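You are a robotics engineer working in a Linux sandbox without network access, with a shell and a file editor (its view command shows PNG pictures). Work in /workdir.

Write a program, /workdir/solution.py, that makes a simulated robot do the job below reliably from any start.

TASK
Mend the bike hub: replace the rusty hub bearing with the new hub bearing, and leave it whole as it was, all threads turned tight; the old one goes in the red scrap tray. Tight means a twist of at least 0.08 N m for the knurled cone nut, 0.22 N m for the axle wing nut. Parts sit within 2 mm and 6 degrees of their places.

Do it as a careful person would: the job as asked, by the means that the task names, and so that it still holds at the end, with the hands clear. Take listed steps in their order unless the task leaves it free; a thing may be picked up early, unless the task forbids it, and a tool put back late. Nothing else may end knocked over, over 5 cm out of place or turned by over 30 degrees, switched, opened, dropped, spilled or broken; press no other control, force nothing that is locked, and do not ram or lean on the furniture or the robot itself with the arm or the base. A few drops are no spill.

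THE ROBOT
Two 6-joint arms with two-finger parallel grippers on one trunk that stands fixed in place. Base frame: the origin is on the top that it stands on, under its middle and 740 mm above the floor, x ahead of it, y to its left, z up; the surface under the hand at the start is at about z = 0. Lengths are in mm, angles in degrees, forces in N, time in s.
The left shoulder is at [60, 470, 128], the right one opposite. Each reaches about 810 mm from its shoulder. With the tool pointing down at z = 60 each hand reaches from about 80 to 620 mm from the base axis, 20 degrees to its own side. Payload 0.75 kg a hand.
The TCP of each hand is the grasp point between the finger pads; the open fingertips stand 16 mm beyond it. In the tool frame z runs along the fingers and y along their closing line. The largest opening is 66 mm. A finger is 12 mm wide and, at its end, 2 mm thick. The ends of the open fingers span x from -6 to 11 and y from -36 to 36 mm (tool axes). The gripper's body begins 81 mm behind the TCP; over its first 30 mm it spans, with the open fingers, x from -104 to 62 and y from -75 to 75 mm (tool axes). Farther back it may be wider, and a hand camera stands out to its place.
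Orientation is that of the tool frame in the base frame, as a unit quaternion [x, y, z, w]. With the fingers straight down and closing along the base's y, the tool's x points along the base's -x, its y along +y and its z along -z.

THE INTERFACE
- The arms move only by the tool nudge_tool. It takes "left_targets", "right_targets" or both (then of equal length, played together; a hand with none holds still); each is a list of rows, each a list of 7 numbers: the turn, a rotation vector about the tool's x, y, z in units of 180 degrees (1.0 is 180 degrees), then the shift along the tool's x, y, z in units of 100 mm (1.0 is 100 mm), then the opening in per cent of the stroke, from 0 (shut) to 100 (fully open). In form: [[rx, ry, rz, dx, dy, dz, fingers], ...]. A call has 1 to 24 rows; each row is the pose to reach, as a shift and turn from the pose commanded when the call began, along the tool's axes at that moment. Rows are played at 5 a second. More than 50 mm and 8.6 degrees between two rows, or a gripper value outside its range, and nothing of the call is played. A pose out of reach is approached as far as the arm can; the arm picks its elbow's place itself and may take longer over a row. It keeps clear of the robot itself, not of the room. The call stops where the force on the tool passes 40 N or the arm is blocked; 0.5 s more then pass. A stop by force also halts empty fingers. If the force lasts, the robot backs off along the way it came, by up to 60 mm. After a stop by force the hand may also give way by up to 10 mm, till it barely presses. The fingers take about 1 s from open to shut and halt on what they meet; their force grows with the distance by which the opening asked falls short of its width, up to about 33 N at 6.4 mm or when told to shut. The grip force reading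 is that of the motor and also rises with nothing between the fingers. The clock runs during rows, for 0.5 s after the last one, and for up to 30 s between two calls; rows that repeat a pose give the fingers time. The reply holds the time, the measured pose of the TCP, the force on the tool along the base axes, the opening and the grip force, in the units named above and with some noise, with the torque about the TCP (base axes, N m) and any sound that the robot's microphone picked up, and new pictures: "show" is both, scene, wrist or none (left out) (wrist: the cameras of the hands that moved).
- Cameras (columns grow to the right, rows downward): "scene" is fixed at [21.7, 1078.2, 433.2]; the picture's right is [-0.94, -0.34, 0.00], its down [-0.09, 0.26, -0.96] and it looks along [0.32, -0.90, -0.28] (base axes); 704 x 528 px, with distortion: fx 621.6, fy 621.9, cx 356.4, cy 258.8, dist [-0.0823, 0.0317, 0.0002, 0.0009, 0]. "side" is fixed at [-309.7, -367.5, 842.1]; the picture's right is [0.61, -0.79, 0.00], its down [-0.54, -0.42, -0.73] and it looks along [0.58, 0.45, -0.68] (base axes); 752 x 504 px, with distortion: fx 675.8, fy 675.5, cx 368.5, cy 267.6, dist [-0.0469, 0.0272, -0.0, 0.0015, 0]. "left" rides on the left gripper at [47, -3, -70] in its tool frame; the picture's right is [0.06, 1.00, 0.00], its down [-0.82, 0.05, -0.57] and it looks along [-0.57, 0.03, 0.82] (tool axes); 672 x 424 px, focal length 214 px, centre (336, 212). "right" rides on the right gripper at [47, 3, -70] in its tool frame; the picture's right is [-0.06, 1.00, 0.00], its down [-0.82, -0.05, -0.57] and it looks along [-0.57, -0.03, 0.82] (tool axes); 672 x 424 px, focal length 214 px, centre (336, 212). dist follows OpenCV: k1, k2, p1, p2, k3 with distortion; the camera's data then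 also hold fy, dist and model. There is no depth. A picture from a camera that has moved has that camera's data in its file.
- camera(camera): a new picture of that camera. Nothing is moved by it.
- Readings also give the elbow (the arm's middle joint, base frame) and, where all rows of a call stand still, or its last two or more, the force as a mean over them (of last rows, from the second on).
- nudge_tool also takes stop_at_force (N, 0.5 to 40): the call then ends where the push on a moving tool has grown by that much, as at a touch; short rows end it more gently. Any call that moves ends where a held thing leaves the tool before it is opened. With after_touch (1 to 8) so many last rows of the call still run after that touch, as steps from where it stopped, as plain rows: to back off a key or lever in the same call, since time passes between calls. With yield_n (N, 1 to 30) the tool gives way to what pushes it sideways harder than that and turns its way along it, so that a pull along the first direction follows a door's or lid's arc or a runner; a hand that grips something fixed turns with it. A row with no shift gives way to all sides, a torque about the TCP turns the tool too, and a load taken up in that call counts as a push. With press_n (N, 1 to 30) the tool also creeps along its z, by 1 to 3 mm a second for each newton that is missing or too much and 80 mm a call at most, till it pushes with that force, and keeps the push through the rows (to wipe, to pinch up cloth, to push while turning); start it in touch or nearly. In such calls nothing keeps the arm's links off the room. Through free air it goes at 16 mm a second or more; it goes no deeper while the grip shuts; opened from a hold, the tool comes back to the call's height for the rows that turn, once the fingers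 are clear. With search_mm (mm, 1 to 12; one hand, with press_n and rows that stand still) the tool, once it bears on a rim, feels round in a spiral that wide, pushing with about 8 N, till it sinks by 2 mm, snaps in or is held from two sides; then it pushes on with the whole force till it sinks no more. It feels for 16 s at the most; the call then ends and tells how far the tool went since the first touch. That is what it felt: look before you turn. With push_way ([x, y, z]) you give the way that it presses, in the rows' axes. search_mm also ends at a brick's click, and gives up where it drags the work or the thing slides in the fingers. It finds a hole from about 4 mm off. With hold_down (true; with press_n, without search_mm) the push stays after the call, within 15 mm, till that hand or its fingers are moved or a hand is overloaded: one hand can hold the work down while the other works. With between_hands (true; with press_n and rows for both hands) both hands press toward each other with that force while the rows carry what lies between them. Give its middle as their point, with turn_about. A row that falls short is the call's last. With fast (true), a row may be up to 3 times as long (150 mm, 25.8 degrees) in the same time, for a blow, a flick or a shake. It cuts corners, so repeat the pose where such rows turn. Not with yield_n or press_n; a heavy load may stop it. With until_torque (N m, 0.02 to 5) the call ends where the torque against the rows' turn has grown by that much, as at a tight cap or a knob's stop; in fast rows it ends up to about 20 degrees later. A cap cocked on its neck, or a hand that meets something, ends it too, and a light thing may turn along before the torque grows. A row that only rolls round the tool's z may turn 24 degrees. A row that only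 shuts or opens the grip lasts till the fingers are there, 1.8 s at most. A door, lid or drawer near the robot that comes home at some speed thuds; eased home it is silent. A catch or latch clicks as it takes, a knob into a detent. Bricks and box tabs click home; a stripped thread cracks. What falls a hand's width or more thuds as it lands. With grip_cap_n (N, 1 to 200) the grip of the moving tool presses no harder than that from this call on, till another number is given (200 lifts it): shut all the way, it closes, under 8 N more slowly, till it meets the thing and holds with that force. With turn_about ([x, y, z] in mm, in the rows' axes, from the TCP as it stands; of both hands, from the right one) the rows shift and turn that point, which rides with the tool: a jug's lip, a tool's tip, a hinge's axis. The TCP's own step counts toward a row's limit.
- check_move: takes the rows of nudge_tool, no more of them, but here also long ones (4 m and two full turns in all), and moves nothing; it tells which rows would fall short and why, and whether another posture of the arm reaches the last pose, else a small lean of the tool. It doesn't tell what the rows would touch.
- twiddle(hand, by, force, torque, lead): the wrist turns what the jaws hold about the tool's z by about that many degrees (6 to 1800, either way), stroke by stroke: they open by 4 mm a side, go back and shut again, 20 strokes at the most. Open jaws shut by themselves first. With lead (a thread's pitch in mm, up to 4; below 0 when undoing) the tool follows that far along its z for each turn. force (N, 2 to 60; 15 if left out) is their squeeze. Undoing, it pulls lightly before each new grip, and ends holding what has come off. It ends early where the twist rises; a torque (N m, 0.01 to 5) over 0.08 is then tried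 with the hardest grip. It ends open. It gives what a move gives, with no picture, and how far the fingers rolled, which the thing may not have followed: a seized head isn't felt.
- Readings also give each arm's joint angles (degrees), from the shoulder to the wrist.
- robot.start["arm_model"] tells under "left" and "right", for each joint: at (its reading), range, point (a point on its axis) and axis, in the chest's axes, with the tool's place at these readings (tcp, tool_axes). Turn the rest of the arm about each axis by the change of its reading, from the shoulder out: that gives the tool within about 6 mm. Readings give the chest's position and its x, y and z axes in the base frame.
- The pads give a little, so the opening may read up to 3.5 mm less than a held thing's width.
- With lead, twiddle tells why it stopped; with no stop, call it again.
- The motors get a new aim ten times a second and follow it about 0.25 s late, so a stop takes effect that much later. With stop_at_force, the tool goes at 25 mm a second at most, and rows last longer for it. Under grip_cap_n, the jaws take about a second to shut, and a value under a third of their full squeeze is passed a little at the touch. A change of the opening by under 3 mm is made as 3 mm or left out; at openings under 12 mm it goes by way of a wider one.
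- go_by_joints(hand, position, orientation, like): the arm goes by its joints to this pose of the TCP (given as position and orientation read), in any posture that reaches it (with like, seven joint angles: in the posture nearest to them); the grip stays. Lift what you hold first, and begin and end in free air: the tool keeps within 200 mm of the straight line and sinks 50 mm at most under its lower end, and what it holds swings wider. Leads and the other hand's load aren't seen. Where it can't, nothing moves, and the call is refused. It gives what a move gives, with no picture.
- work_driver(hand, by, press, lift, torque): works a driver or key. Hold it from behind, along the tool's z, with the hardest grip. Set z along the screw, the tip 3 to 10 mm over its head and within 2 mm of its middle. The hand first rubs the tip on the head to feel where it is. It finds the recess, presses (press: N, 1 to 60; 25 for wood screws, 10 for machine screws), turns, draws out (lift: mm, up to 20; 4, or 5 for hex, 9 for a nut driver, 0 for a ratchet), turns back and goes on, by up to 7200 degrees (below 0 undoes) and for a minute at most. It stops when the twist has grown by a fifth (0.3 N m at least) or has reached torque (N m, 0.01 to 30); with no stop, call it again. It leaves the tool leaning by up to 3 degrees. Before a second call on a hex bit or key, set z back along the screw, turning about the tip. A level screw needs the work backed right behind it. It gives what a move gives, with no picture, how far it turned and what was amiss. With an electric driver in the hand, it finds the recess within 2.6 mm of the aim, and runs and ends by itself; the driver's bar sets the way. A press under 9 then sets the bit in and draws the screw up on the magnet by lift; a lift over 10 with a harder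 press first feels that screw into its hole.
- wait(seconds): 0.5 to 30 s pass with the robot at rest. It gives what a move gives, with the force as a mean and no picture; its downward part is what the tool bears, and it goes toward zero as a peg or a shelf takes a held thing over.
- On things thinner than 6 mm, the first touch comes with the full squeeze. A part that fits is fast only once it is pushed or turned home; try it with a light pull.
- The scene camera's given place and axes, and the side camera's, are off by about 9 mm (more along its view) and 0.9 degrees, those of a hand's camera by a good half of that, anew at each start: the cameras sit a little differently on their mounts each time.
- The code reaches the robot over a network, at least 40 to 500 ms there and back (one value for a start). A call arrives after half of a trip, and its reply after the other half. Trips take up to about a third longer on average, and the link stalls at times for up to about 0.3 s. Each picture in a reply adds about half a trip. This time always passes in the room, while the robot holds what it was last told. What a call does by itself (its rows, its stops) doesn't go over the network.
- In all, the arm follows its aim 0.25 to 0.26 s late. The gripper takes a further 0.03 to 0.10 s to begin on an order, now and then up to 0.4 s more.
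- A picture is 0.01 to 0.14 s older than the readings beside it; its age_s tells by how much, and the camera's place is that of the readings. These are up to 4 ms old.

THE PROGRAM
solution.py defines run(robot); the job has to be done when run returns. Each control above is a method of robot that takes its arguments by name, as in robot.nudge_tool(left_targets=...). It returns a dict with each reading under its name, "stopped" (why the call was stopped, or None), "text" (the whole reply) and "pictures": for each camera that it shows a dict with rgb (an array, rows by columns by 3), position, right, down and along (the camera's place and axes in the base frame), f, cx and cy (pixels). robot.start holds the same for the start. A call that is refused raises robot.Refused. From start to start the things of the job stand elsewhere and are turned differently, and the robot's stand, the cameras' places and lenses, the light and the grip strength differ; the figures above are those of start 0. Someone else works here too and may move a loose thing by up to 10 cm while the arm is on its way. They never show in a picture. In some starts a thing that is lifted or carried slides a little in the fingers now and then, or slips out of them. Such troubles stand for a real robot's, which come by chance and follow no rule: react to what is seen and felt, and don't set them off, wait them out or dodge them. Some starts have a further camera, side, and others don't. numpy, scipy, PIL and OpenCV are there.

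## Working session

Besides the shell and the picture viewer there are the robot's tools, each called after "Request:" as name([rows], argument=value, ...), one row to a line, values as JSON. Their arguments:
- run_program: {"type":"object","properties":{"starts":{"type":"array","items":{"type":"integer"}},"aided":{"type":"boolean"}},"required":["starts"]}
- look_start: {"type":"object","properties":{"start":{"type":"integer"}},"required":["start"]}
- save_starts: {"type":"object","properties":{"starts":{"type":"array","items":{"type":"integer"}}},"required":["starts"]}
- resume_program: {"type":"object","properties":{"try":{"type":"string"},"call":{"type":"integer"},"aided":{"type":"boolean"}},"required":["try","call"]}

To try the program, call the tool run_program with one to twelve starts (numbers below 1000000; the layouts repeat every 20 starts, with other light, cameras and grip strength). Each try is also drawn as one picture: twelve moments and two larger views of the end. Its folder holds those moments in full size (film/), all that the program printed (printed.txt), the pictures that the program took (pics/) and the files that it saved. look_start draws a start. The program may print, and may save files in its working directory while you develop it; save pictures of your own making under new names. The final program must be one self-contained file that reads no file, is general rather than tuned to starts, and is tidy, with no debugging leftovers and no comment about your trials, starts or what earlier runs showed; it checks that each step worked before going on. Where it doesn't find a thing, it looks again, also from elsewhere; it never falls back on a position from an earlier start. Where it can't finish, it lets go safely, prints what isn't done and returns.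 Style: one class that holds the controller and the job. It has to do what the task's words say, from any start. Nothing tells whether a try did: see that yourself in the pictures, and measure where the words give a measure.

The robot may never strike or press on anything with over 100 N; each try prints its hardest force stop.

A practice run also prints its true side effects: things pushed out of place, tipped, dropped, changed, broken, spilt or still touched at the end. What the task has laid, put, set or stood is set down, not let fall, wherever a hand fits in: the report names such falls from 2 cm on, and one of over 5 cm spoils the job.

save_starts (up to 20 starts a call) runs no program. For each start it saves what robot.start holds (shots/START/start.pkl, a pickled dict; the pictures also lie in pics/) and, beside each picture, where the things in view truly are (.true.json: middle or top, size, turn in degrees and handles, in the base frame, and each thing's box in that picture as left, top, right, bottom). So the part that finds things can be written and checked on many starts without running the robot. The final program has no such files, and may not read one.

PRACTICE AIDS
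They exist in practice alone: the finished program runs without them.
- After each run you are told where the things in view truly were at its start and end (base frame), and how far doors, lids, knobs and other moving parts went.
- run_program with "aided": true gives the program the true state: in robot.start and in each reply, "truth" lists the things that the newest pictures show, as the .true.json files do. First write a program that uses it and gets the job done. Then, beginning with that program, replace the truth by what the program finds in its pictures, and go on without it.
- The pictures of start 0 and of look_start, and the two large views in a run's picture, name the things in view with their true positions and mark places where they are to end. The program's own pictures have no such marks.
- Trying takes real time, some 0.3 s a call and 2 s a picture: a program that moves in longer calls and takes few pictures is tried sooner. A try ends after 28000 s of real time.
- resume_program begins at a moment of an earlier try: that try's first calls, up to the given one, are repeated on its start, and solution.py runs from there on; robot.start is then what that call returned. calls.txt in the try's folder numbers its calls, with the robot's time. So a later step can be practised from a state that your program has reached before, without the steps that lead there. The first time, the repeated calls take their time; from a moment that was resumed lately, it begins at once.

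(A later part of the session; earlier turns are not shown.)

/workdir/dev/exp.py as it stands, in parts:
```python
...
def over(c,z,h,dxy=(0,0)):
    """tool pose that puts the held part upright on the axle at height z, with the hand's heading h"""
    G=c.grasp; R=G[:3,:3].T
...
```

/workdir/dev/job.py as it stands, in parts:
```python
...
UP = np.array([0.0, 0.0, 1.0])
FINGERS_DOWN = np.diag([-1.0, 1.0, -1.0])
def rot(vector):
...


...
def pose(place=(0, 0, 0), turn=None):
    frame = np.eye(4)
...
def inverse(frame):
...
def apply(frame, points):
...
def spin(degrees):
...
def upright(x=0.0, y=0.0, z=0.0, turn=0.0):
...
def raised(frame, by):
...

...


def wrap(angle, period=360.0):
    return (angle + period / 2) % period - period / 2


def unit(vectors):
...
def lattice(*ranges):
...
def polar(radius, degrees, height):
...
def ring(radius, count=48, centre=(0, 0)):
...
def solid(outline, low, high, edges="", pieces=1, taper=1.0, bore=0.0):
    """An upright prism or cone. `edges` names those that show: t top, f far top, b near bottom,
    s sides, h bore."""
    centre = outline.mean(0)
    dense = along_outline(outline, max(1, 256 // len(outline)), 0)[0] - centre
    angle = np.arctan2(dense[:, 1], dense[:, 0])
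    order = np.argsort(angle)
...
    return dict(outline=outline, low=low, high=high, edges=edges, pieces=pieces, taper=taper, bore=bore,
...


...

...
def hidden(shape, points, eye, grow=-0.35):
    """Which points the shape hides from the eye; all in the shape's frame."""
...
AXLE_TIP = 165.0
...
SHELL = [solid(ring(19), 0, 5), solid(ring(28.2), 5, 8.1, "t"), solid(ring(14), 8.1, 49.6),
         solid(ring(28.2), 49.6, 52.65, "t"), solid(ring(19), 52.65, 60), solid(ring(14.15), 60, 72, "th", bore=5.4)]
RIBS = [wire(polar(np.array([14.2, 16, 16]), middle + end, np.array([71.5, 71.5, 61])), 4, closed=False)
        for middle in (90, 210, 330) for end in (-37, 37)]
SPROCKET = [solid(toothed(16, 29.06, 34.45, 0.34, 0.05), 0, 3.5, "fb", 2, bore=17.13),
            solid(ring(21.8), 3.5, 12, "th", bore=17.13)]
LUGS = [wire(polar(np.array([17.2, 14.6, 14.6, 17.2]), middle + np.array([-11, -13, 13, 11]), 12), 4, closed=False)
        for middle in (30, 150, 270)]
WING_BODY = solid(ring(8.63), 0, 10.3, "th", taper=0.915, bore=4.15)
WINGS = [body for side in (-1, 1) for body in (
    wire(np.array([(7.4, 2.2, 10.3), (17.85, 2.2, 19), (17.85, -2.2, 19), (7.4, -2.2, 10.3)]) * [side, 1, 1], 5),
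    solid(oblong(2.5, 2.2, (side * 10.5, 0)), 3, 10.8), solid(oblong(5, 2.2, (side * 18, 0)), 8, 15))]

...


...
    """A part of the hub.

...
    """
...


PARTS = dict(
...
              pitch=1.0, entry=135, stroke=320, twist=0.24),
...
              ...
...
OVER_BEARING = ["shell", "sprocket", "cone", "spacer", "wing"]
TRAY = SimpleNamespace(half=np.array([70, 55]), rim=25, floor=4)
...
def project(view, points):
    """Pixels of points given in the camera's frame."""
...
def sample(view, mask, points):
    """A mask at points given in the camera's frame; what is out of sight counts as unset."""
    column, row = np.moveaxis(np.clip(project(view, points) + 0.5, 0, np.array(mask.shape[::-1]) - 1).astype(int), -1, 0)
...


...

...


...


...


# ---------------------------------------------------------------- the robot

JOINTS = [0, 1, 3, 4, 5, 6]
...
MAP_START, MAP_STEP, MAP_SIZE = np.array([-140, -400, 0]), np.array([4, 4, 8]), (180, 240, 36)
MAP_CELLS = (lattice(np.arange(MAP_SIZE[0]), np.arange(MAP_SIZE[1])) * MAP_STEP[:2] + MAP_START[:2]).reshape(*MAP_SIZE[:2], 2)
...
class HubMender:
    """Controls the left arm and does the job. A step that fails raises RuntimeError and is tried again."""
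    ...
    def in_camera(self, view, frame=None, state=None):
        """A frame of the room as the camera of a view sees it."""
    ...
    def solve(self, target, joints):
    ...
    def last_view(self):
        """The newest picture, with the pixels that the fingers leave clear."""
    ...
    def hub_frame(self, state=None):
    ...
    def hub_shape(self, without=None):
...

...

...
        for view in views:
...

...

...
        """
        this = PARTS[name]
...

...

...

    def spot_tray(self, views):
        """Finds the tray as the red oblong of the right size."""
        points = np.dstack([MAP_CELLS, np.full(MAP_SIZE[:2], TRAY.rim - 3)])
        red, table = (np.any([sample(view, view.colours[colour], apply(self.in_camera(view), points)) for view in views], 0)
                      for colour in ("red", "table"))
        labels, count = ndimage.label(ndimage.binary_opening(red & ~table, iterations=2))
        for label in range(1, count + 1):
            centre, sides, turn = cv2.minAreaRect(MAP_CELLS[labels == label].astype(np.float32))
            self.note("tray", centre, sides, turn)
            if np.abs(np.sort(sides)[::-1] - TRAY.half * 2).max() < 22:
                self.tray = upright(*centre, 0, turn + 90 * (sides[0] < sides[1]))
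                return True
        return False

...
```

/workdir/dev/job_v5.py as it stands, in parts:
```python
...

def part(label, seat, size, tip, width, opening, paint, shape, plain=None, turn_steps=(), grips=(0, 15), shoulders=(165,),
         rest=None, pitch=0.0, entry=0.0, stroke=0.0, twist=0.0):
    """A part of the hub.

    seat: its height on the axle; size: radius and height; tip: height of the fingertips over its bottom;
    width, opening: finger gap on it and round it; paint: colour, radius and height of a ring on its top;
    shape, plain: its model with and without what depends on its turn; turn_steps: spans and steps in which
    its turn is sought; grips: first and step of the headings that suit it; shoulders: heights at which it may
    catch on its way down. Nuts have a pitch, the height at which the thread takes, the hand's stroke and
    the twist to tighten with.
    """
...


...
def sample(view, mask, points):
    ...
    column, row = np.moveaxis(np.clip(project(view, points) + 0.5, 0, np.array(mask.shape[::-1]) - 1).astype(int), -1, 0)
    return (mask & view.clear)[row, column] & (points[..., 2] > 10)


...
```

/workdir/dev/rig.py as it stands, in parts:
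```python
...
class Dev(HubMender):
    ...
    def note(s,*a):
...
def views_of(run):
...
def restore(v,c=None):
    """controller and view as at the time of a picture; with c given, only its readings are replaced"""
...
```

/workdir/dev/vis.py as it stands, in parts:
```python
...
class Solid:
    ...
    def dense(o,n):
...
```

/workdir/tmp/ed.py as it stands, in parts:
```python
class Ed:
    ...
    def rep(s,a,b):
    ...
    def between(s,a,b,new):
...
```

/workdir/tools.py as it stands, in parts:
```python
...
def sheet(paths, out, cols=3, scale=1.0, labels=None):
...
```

View /workdir/tmp/a.png

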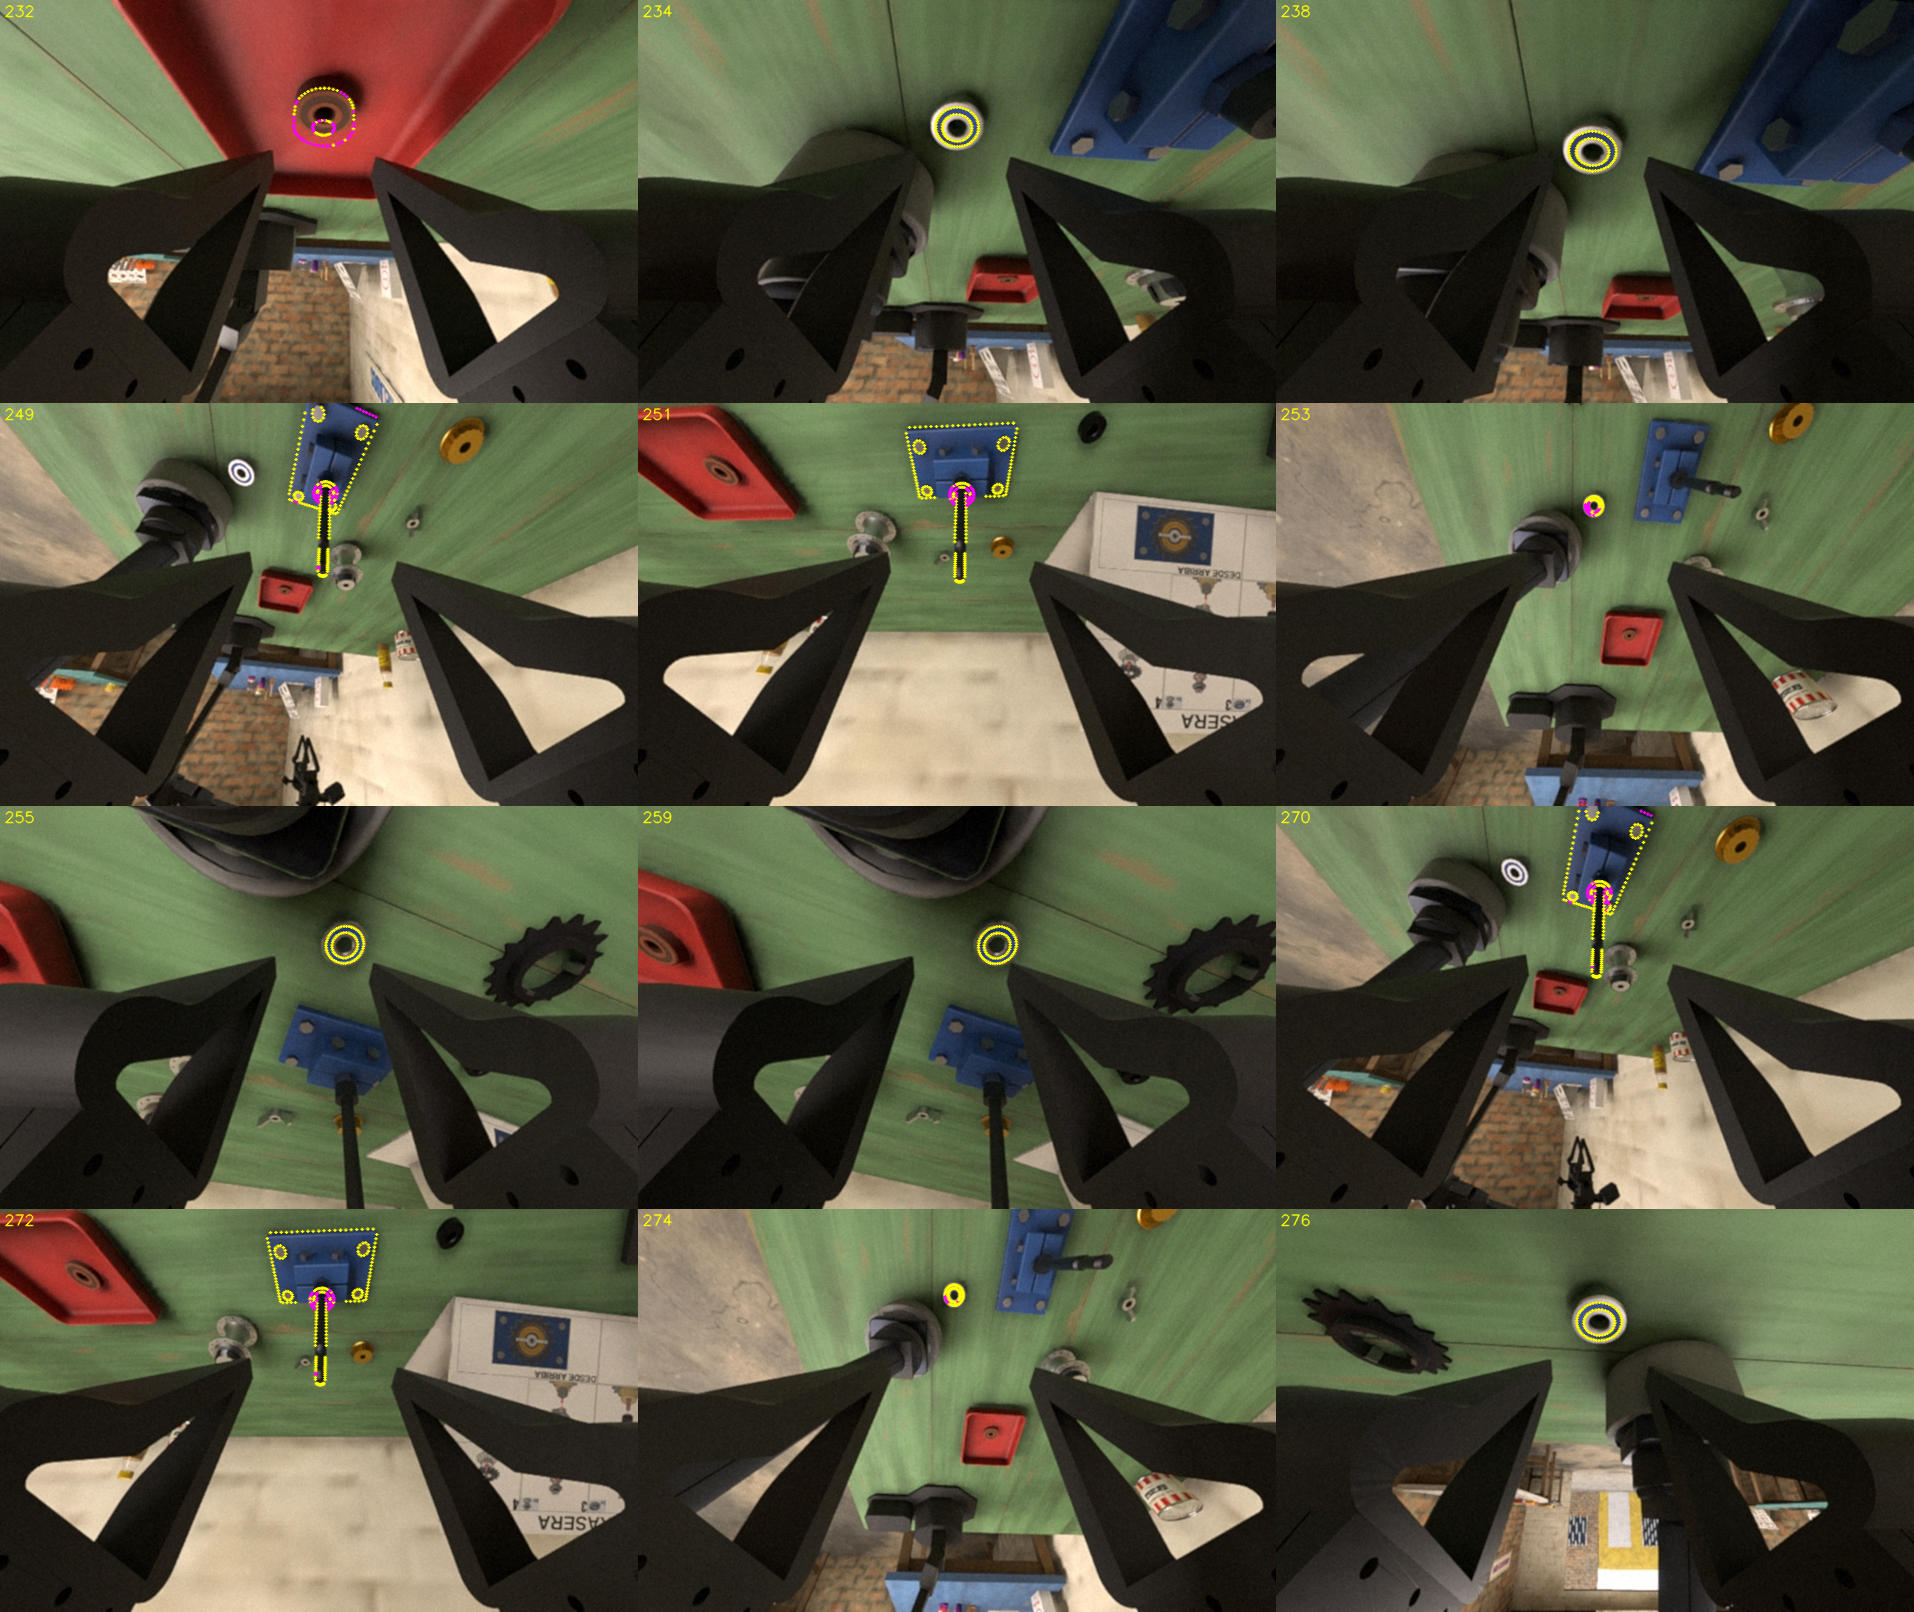

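```bash
cd /workdir; cp dev/job.py dev/job_v5.py; grep -h -m2 "check_move" runs/*/trace.txt | cut -c1-700 | head -4; cat tmp/ed.py; cat > tmp/e1.py <<'EOF'
import sys; sys.path.insert(0,'/workdir/tmp')
from ed import Ed
with Ed() as e:
    e.rep('''    return dict(outline=outline, low=low, high=high, edges=edges, pieces=pieces, taper=taper, bore=bore,
                centre=centre, angle=angle[order], reach=np.hypot(*dense[order].T))''',
'''    corners = np.vstack([np.insert(outline, 2, low, 1), np.insert(centre + (outline - centre) * taper, 2, high, 1)])
    return dict(outline=outline, low=low, high=high, edges=edges, pieces=pieces, taper=taper, bore=bore,
                centre=centre, angle=angle[order], reach=np.hypot(*dense[order].T), corners=corners)


def lumps_of(shape):
    """The corners of each of a shape's bodies."""
    return [body["corners"] for body in shape if "corners" in body]''')
    e.between('def part(label','OVER_BEARING = [','''WING_LUMPS = [np.array([(x * side, y, z) for x, z in ((5, 8.3), (17.85, 19), (23, 12.9), (8, 0.4)) for y in (-2.2, 2.2)])
              for side in (-1, 1)]


def part(**figures):
    """A part of the hub.

    seat: its height on the axle; rest: where it is let go there; shoulders: heights at which it may catch on its
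    way down. tip: height of the fingertips over its bottom; width, opening: finger gap on it and round it;
    grips: first and step of the headings that suit it; pinch: height, offset and width of the grip that turns it
    over. paint: colour, radius and height of a ring on its top. shape, plain, lumps: its edge model with and
    without what depends on its turn, and its convex pieces; turn_steps: spans and steps in which its turn is
    sought. Nuts have a pitch, the height at which the thread takes, the hand's stroke and a twist to tighten with.
    """
    plain = figures.get("plain", figures["shape"])
    usual = dict(rest=figures["seat"], shoulders=(AXLE_TIP,), grips=(0, 15), plain=plain, lumps=lumps_of(plain),
                 turn_steps=(), two_faced=False, pitch=0.0, entry=0.0, middle=UP * figures["height"] / 2)
    return SimpleNamespace(**(usual | figures))


PARTS = dict(
    old=part(label="rusty bearing", seat=55, radius=14.3, height=9, bore=5.2, two_faced=True,
             tip=-5.0, width=28.2, opening=46, pinch=(4.5, 0, 28.2), paint=("rust", 12, 9),
             shape=[solid(ring(14.3), 0, 9, "bsfh", bore=5.2)]),
    new=part(label="new bearing", seat=55, rest=136, radius=14.3, height=9, bore=5, two_faced=True,
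             tip=1.5, width=28.2, opening=44, pinch=(4.5, 0, 28.2), paint=("blue", 10.1, 9),
             shape=[solid(ring(14.3), 0, 8.9, bore=5), solid(ring(11.95), 8.9, 9, "th", bore=8.23)]),
    shell=part(label="hub shell", seat=57, radius=28.2, height=72, bore=5.4,
               tip=61.5, width=33.2, opening=50, grips=(30, 60), pinch=(1, 0, 38), paint=("grey", 10, 72),
               shape=SHELL + RIBS, plain=SHELL, turn_steps=((120, 3),)),
    sprocket=part(label="sprocket", seat=117, shoulders=(129,), radius=34.5, height=12, bore=17,
                  tip=4.8, width=41.8, opening=58, pinch=(3.5, 24.5, 20), paint=("grey", 19.5, 12),
                  shape=SPROCKET + LUGS, plain=[solid(ring(34.5), 0, 3.5, bore=17.13), solid(ring(21.8), 3.5, 12, bore=17.13)],
                  lumps=lumps_of([solid(ring(32), 0, 3.5), SPROCKET[1]]), turn_steps=((22.5, 2.5), (360, 22.5))),
    cone=part(label="cone nut", seat=129, shoulders=(AXLE_TIP, 138), radius=19.7, height=15, bore=5.1,
              tip=4.8, width=28.8, opening=44, pinch=(2.5, 0, 38.5), paint=("gold", 10, 15),
              shape=[solid(ring(19.72), 0, 2.2, "fb"), solid(ring(14.85), 2.2, 15, "th", bore=5.14)],
              pitch=1.0, entry=135, stroke=320, twist=0.24),
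    spacer=part(label="spacer", seat=144, radius=10.8, height=12, bore=4.5, two_faced=True,
                tip=2.5, width=20.4, opening=38, pinch=(6, 0, 20.4), paint=("grey", 7.8, 12),
                shape=[solid(ring(10.75), 0, 12, "bsf", bore=4.5)]),
    wing=part(label="wing nut", seat=156, radius=23, height=19, bore=4.1,
              tip=2.5, width=15.2, opening=60, grips=(0, 180), pinch=(13, 0, 44.5), paint=("grey", 6, 10.3),
              shape=[WING_BODY] + WINGS, plain=[WING_BODY], lumps=[WING_BODY["corners"]] + WING_LUMPS,
              turn_steps=((180, 5),), pitch=1.25, entry=163.6, stroke=180, twist=0.42))
''')
    e.rep('''# ---------------------------------------------------------------- the robot
''','''def silhouette(outlines, corner, size):
    """A picture of this corner and size, in which the convex hulls of some sets of pixels are filled."""
    canvas = np.zeros(size[::-1], np.uint8)
    for outline in outlines:
        hull = cv2.convexHull(np.round(np.clip(outline - corner, -2e3, 2e3) * 16).astype(np.int32))
        cv2.fillConvexPoly(canvas, hull, 255, cv2.LINE_8, 4)
    return canvas.astype(np.float32) / 255


def place_silhouette(view, evidence, this, frame, blur, reach):
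    """Slides a part's silhouette over the evidence for it. Returns the best score and the shift in pixels."""
    middle = apply(frame, this.middle)
    if middle[2] < 50 or (np.abs(project(view, middle) - view.centre) > view.centre).any():
        return 0.0, np.zeros(2)
    outlines = [project(view, apply(frame, lump)) for lump in this.lumps]
    corner = np.vstack(outlines).min(0).astype(int) - int(2.5 * blur)
    size = np.vstack(outlines).max(0).astype(int) + int(2.5 * blur) + 2 - corner
    ends = [project(view, apply(frame, polar(this.bore, np.arange(0, 360, 20), z))) for z in (0, this.paint[2])]
    body = silhouette(outlines, corner, size) * (1 - silhouette(ends[:1], corner, size) * silhouette(ends[1:], corner, size))
    rim = body - cv2.GaussianBlur(body, (0, 0), blur)
    slack = int(reach * view.f / middle[2]) + 1
    patch = cv2.getRectSubPix(evidence, (size + 2 * slack).tolist(), (corner + (size - 1) / 2).tolist())
    scores = cv2.matchTemplate(patch, 0.75 * rim / np.abs(rim).sum() + 0.25 * body / body.sum(), cv2.TM_CCORR)
    _, best, _, at = cv2.minMaxLoc(scores)
    return best, np.subtract(at, slack)


def all_turns(this):
    """Turns that point a part's axis all ways, about 20 degrees apart."""
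    spins = range(0, 180, 20) if this.grips[1] == 180 else [0]
    return [spin(heading) @ rot([0, np.radians(tilt), 0]) @ spin(turn)
            for tilt in np.arange(0, 91 if this.two_faced else 181, 18)
            for heading in np.linspace(0, 360, int(18 * np.sin(np.radians(tilt))) + 1, endpoint=False) for turn in spins]


# ---------------------------------------------------------------- the robot
''')
    e.between('    def spot_part(self','    def spot_tray(self','''    def evidence(self, view, name):
        """1 where a pixel speaks for the part, -1 against it, and 0 where other things may account for it."""
        colour, colours = PARTS[name].paint[0], view.colours
        things = [(self.hub_shape(name)[0 if colour == "blue" else 2:], self.hub_frame())]
        things += [(PARTS[key].shape, frame) for key, frame in self.loose.items() if key != name]
        lumps = [apply(self.in_camera(view, frame), lump) for shape, frame in things for lump in lumps_of(shape)]
        known = silhouette([project(view, lump) for lump in lumps if lump[:, 2].min() > 10], 0, view.clear.shape[::-1])
        ground = (colours["table"] | colours["red"] | colours["blue"]) & ~colours[colour]
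        own = colours[colour] | colours["glare"] | colours["grey"] * (colour == "blue")
        weight = np.where(own, 1, 0.6 if colour == "grey" else 0.2) * (1 - cv2.dilate(known, np.ones((3, 3))))
        return (np.where(ground, -1, weight) * view.clear).astype(np.float32)

    def likely_places(self, views, name):
        """Places in space that have the part's colour in all views."""
        free = self.heights < 48
        votes = np.zeros((*MAP_SIZE[:2], 24), np.float32)
        points = np.insert(np.repeat(MAP_CELLS[free][:, None], 24, 1), 2, np.arange(24) * MAP_STEP[2] + 5, 2)
        for view in views:
            votes[free] += sample(view, cv2.blur(self.evidence(view, name), (3, 3)), apply(self.in_camera(view), points))
        votes = ndimage.gaussian_filter(np.maximum(votes / len(views), 0) ** 2, PARTS[name].radius * 0.6 / MAP_STEP)
        peaks = np.argwhere((votes == ndimage.maximum_filter(votes, (9, 9, 7))) & (votes > 0.01))
        return [peak * MAP_STEP + MAP_START + (0, 0, 5) for peak in peaks[np.argsort(-votes[tuple(peaks.T)])][:6]]

    def fit_silhouette(self, views, name, middle, turns, reach, firm_height=False):
        """Of some turns of a part near a place, refines the one that suits the views best.

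        Returns its score and its frame. Each view may shift the silhouette; the rays through it give the place.
        """
        this = PARTS[name]
        seen = [(view, self.evidence(view, name), self.in_camera(view)) for view in views]

        def best_of(turns, middle, blur, reach):
            fits = [[place_silhouette(view, evidence, this, camera @ pose(middle - turn @ this.middle, turn), blur, reach)
                     for view, evidence, camera in seen] for turn in turns]
            scores = [np.mean([score for score, _ in fit]) for fit in fits]
            best, normal, move = np.argmax(scores), np.diag([0.01, 0.01, 100 if firm_height else 0.01]), np.zeros(3)
            for (score, shift), (view, _, camera) in zip(fits[best], seen):
                ray = unit(camera[:3, :3].T @ [*((project(view, apply(camera, middle)) + shift - view.centre) / view.f), 1])
                across = (np.eye(3) - np.outer(ray, ray)) * max(score, 0) ** 2
                normal, move = normal + across, move + across @ (inverse(camera)[:3, 3] - middle)
            return scores[best], turns[best], middle + np.linalg.solve(normal, move)

        _, rough, middle = best_of(turns, middle, 3, reach)
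        results = []
        for turn in [rough] + [rough @ FINGERS_DOWN] * (len(turns) > 1 and not this.two_faced):
            for step in (10, 10, 5, 2.5) if len(turns) > 1 else (3,):
                tips = lattice((0, -1, 1), (0, -1, 1), (0, -1, 1) if this.grips[1] == 180 else [0]) * np.radians(step)
                score, turn, middle = best_of([turn @ rot(tip) for tip in tips], middle, 2, 5)
            results.append((score, pose(middle - turn @ this.middle, turn)))
        score, frame = max(results, key=lambda result: result[0])
        if this.two_faced and frame[2, 2] < 0:
            frame = frame @ pose(2 * this.middle, FINGERS_DOWN)
        self.note("silhouette", name, apply(frame, this.middle), lean_of(frame), [round(r[0], 2) for r in results])
        return score, raised(frame, max(-self.bottom_of(name, frame), 0))

    @staticmethod
    def bottom_of(name, frame):
        return apply(frame, np.vstack(PARTS[name].lumps))[:, 2].min()

    def spot_part(self, views, name):
        """Where the part may be, the likeliest first: scores and frames."""
        turns = all_turns(PARTS[name])[::5 if PARTS[name].grips[1] == 180 else 1]
        fits = [self.fit_silhouette(views, name, place, turns, 12) for place in self.likely_places(views, name)]
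        return sorted(fits, key=lambda fit: -fit[0])

''')
    e.rep('''def wrap(angle''','''def lean_of(frame):
    """How far a part is from standing upright."""
    return np.degrees(np.arccos(np.clip(frame[2, 2], -1, 1)))


def wrap(angle''')
    e.rep('''    return (mask & view.clear)[row, column] & (points[..., 2] > 10)''','''    return (mask * view.clear)[row, column] * (points[..., 2] > 10)''')
EOF
python3 tmp/e1.py; cat > tmp/t_sil.py <<'EOF'
import sys; sys.path.insert(0,'/workdir/dev')
from rig import *; from tools import sheet
def load(run,ns,name,state_at=None):
    V={v['n']:v for v in views_of(run)}; c=restore(V[state_at or ns[-1]]); views=[]
    for n in ns:
        restore(V[n],c); v=HubMender.last_view(c); v.drawn=[]; v.rgb=V[n]['picture']['rgb']; views.append(v)
    c.stack.pop(name,None); c.loose.pop(name,None); return c,views
def tiles(c,views,name,F,half=45):
    out=[]
    for v in views:
        ev=c.evidence(v,name); fr=c.in_camera(v,F); m=project(v,apply(fr,PARTS[name].middle))
        a=cv2.resize(cv2.getRectSubPix(np.ascontiguousarray(v.rgb[...,::-1]),(2*half,2*half),tuple(m)),(200,200),interpolation=cv2.INTER_CUBIC)
        b=cv2.resize(np.dstack([((cv2.getRectSubPix(ev,(2*half,2*half),tuple(m))+1)*120).astype(np.uint8)]*3),(200,200))
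        for l in PARTS[name].lumps:
            cv2.polylines(b,[cv2.convexHull(((project(v,apply(fr,l))-m+half)*100/half).astype(np.int32))],True,(0,0,255),1)
        out.append(np.vstack([a,b]))
    return out
if __name__=='__main__':
    T=[]
    for run,ns,name in (('032_start14',[184,188,190,200,202],'sprocket'),('032_start19',[166,168,170],'cone'),('032_start11',[234,236,238,240],'shell')):
        c,views=load(run,ns,name); t=time.time(); print(run,np.array(c.likely_places(views,name)).tolist(),time.time()-t)
        fits=c.spot_part(views,name); print(time.time()-t); T+=tiles(c,views,name,fits[0][1],55)
    sheet(T,'tmp/a.png',6)
EOF
python3 tmp/t_sil.py
```

```text
14 check_move {'stopped': None, 'text': 'left hand would fall short: row 2 (row 2: the arm is stretched; short by 575.0 mm and 0.0 degrees; no clear posture reaches the last pose from here)', 'left hand would fall short': 'row 2 (row 2: the arm is stretched; short by 575.0 mm and 0.0 degrees; no clear posture reaches the last pose from here)', 'pictures': {}}
14 check_move {'stopped': None, 'text': 'left hand would fall short: row 2 (row 2: the arm is stretched; short by 599.0 mm and 0.0 degrees; no clear posture reaches the last pose from here)', 'left hand would fall short': 'row 2 (row 2: the arm is stretched; short by 599.0 mm and 0.0 degrees; no clear posture reaches the last pose from here)', 'pictures': {}}
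14 check_move {'stopped': None, 'text': 'left hand would fall short: row 2 (row 2: the arm is stretched; short by 538.0 mm and 0.0 degrees; no clear posture reaches the last pose from here)', 'left hand would fall short': 'row 2 (row 2: the arm is stretched; short by 538.0 mm and 0.0 degrees; no clear posture reaches the last pose from here)', 'pictures': {}}
14 check_move {'stopped': None, 'text': 'left hand would fall short: row 2 (row 2: the arm is stretched; short by 550.0 mm and 0.0 degrees; no clear posture reaches the last pose from here)', 'left hand would fall short': 'row 2 (row 2: the arm is stretched; short by 550.0 mm and 0.0 degrees; no clear posture reaches the last pose from here)', 'pictures': {}}
class Ed:
    def __init__(s,p='/workdir/dev/job.py'): s.p=p; s.s=open(p).read()
    def rep(s,a,b):
        assert s.s.count(a)==1,(s.s.count(a),a); s.s=s.s.replace(a,b)
    def between(s,a,b,new):
        assert s.s.count(a)==1,(s.s.count(a),a); i=s.s.index(a); j=s.s.index(b,i+len(a)); s.s=s.s[:i]+new+s.s[j:]
    def __enter__(s): return s
    def __exit__(s,t,*a):
        if t is None: open(s.p,'w').write(s.s)
032_start14 [[576, -352, 189], [576, -400, 133], [484, 268, 5], [456, 12, 189], [576, 212, 125], [576, -120, 189]] 0.3443429470062256
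[202] silhouette sprocket [ 611.86 -381.85  174.19] 62.26 [np.float64(0.23), np.float64(0.23)]
[202] silhouette sprocket [ 598.61 -383.34  142.2 ] 62.19 [np.float64(0.2), np.float64(0.18)]
[202] silhouette sprocket [503.78 272.41  -8.14] 28.36 [np.float64(0.42), np.float64(0.41)]
[202] silhouette sprocket [507.02  -0.37 160.5 ] 82.51 [np.float64(0.22), np.float64(0.22)]
[202] silhouette sprocket [523.76 209.72 124.11] 28.50 [np.float64(0.29), np.float64(0.24)]
[202] silhouette sprocket [ 549.86 -134.37  144.61] 125.96 [np.float64(0.11), np.float64(0.11)]
3.954688549041748
032_start19 [[500, 176, 45], [576, 164, 125], [380, 192, 165], [576, -352, 189], [576, -216, 189], [576, -292, 117]] 0.21229219436645508
[170] silhouette cone [480.5  157.54  89.92] 92.50 [np.float64(0.39), np.float64(0.41)]
[170] silhouette cone [518.66 163.1  128.48] 90.00 [np.float64(0.34), np.float64(0.37)]
[170] silhouette cone [356.91 184.49 171.82] 99.90 [np.float64(0.26), np.float64(0.25)]
[170] silhouette cone [ 609.25 -354.15  185.44] 95.16 [np.float64(0.19), np.float64(0.19)]
[170] silhouette cone [ 556.47 -219.58  173.44] 69.52 [np.float64(0.2), np.float64(0.2)]
[170] silhouette cone [ 606.4  -340.57   65.23] 62.56 [np.float64(0.31), np.float64(0.32)]
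2.3242952823638916
032_start11 [[208, 300, 5], [300, 120, 5], [8, -44, 5], [28, 36, 37], [24, 28, 5], [236, 372, 101]] 0.22539448738098145
[240] silhouette shell [200.55 305.66  25.58] 176.46 [np.float64(0.58), np.float64(0.58)]
[240] silhouette shell [280.61 144.28  21.5 ] 72.00 [np.float64(0.31), np.float64(0.29)]
[240] silhouette shell [23.51  4.92 16.61] 92.50 [np.float64(0.33), np.float64(0.33)]
[240] silhouette shell [25.3  24.85 29.76] 151.50 [np.float64(0.35), np.float64(0.33)]
[240] silhouette shell [21.57  7.53 21.52] 108.23 [np.float64(0.35), np.float64(0.35)]
[240] silhouette shell [262.1  384.73  57.13] 34.00 [np.float64(0.26), np.float64(0.25)]
5.444756269454956
```

View /workdir/tmp/a.png

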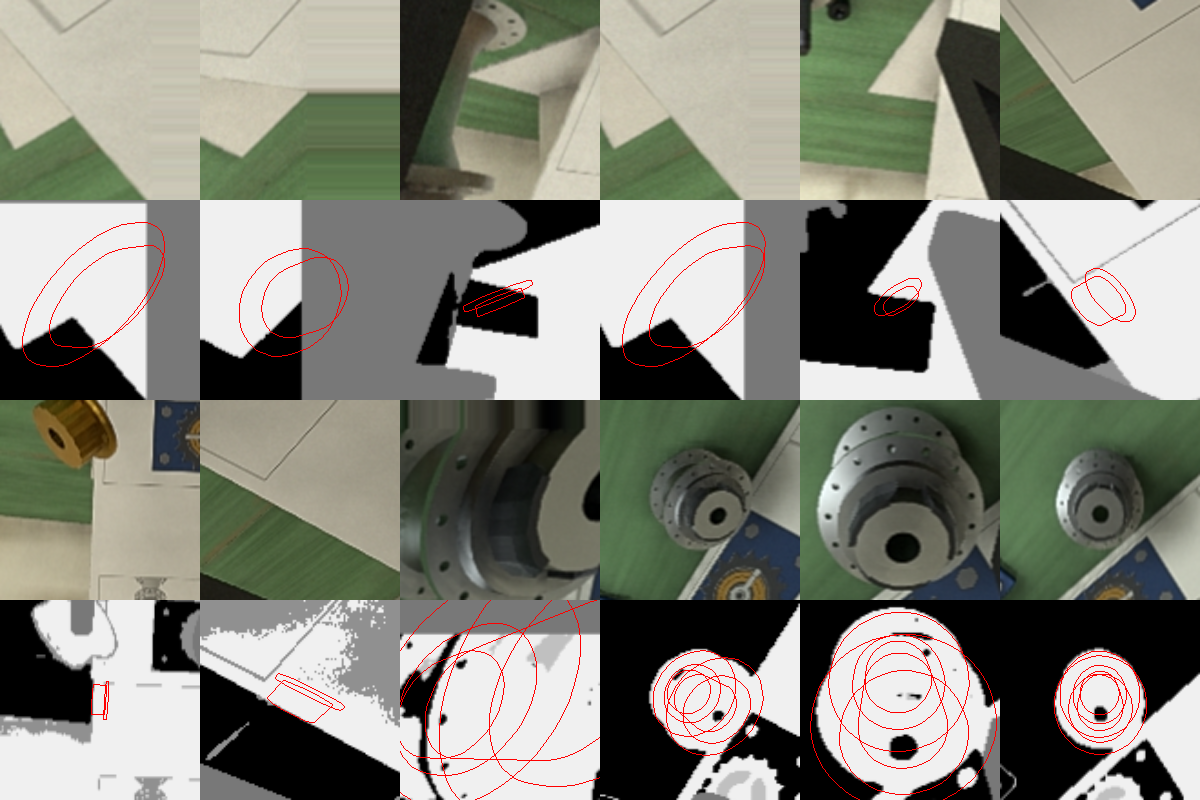

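```bash
cd /workdir; cat > tmp/t_h.py <<'EOF'
import sys; sys.path.insert(0,'/workdir/dev'); sys.path.insert(0,'/workdir/tmp')
from rig import *; from tools import sheet
T=[]
for run in ('032_start14','032_start19','032_start11','032_start2'):
    V=views_of(run); c=restore(V[8]); h=c.heights.astype(float)
    k=np.hypot(*np.meshgrid(np.arange(-16,17),np.arange(-16,17)))<16.5
    h2=cv2.morphologyEx(h,cv2.MORPH_CLOSE,k.astype(np.uint8))
    for a in (h,h2):
        im=cv2.applyColorMap(np.clip(a*0.88,0,255).astype(np.uint8),cv2.COLORMAP_JET); im[a==0]=0
        p=((c.axle-MAP_START[:2])/4).astype(int); cv2.circle(im,(int(p[1]),int(p[0])),4,(255,255,255),1)
        T.append(cv2.resize(im[::-1,::-1],None,fx=1.5,fy=1.5,interpolation=cv2.INTER_NEAREST))
sheet(T,'tmp/a.png',4)
import glob
for d in sorted(glob.glob('runs/027_*')+glob.glob('runs/032_*')):
    try: V=views_of(d[5:])
    except Exception as e: continue
    if len(V)<7: continue
    c=restore(V[6]); out=[]
    for k in (3,5):
        restore(V[k],c); v=HubMender.last_view(c); rgb=V[k]['picture']['rgb']
        level=np.log(cv2.GaussianBlur(rgb.astype(np.float32),(0,0),0.8)+6); r,b=level[...,1]-level[...,0],level[...,1]-level[...,2]; g=(r>0.08)&(b>0.2); r-=np.median(r[g]); b-=np.median(b[g])
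        fr=c.in_camera(v,c.hub_frame()); pts=np.vstack([polar(17.5,np.arange(0,360,10),131.2),polar(14.85,np.arange(0,360,10),138),polar(13,np.arange(0,360,10),144)])
        pts=pts[~hidden(c.hub_shape(),pts+[0,0,0.2],inverse(fr)[:3,3])]; px=np.round(project(v,apply(fr,pts))).astype(int); px=px[v.clear[px[:,1],px[:,0]]]
        bright=(level[...,1]>np.median(level[...,1][g])+0.15)&~v.colours['table']&v.clear
        out.append((np.percentile(r[px[:,1],px[:,0]],[20,80]),np.percentile(b[px[:,1],px[:,0]],[10,50]),np.percentile(r[bright],[10,50]),np.percentile(b[bright],[50,90])))
    print(d[5:],*out[0])
EOF
python3 tmp/t_h.py
```

```text
027_start11 [-0.58 -0.46] [0.46 0.95] [-0.28 -0.26] [-0.25 -0.21]
027_start13 [-0.61 -0.51] [0.63 0.96] [-0.28 -0.27] [-0.25 -0.22]
027_start16 [-0.59 -0.47] [0.59 0.9 ] [-0.29 -0.27] [-0.25 -0.22]
027_start17 [-0.58 -0.45] [0.53 0.91] [-0.28 -0.27] [-0.25 -0.21]
027_start18 [-0.57 -0.42] [0.45 0.77] [-0.28 -0.27] [-0.25 -0.22]
027_start19 [-0.53 -0.43] [-0.17  0.67] [-0.28 -0.26] [-0.29 -0.23]
027_start2 [-0.59 -0.47] [0.5  0.92] [-0.28 -0.27] [-0.24 -0.21]
027_start3 [-0.59 -0.46] [0.48 0.92] [-0.28 -0.27] [-0.24 -0.21]
027_start5 [-0.57 -0.44] [0.53 0.91] [-0.28 -0.27] [-0.25 -0.22]
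027_start9 [-0.57 -0.46] [0.61 0.91] [-0.28 -0.27] [-0.23 -0.21]
032_start11 [-0.6  -0.49] [0.49 0.88] [-0.28 -0.26] [-0.25 -0.21]
032_start14 [-0.62 -0.45] [0.4  0.88] [-0.28 -0.27] [-0.24 -0.21]
032_start19 [-0.6  -0.46] [0.58 0.89] [-0.28 -0.27] [-0.25 -0.22]
032_start2 [-0.6  -0.49] [0.62 0.94] [-0.28 -0.27] [-0.24 -0.21]
032_start3 [-0.6  -0.46] [0.51 0.9 ] [-0.28 -0.27] [-0.24 -0.21]
032_start6 [-0.59 -0.44] [0.34 0.83] [-0.29 -0.27] [-0.25 -0.21]
```

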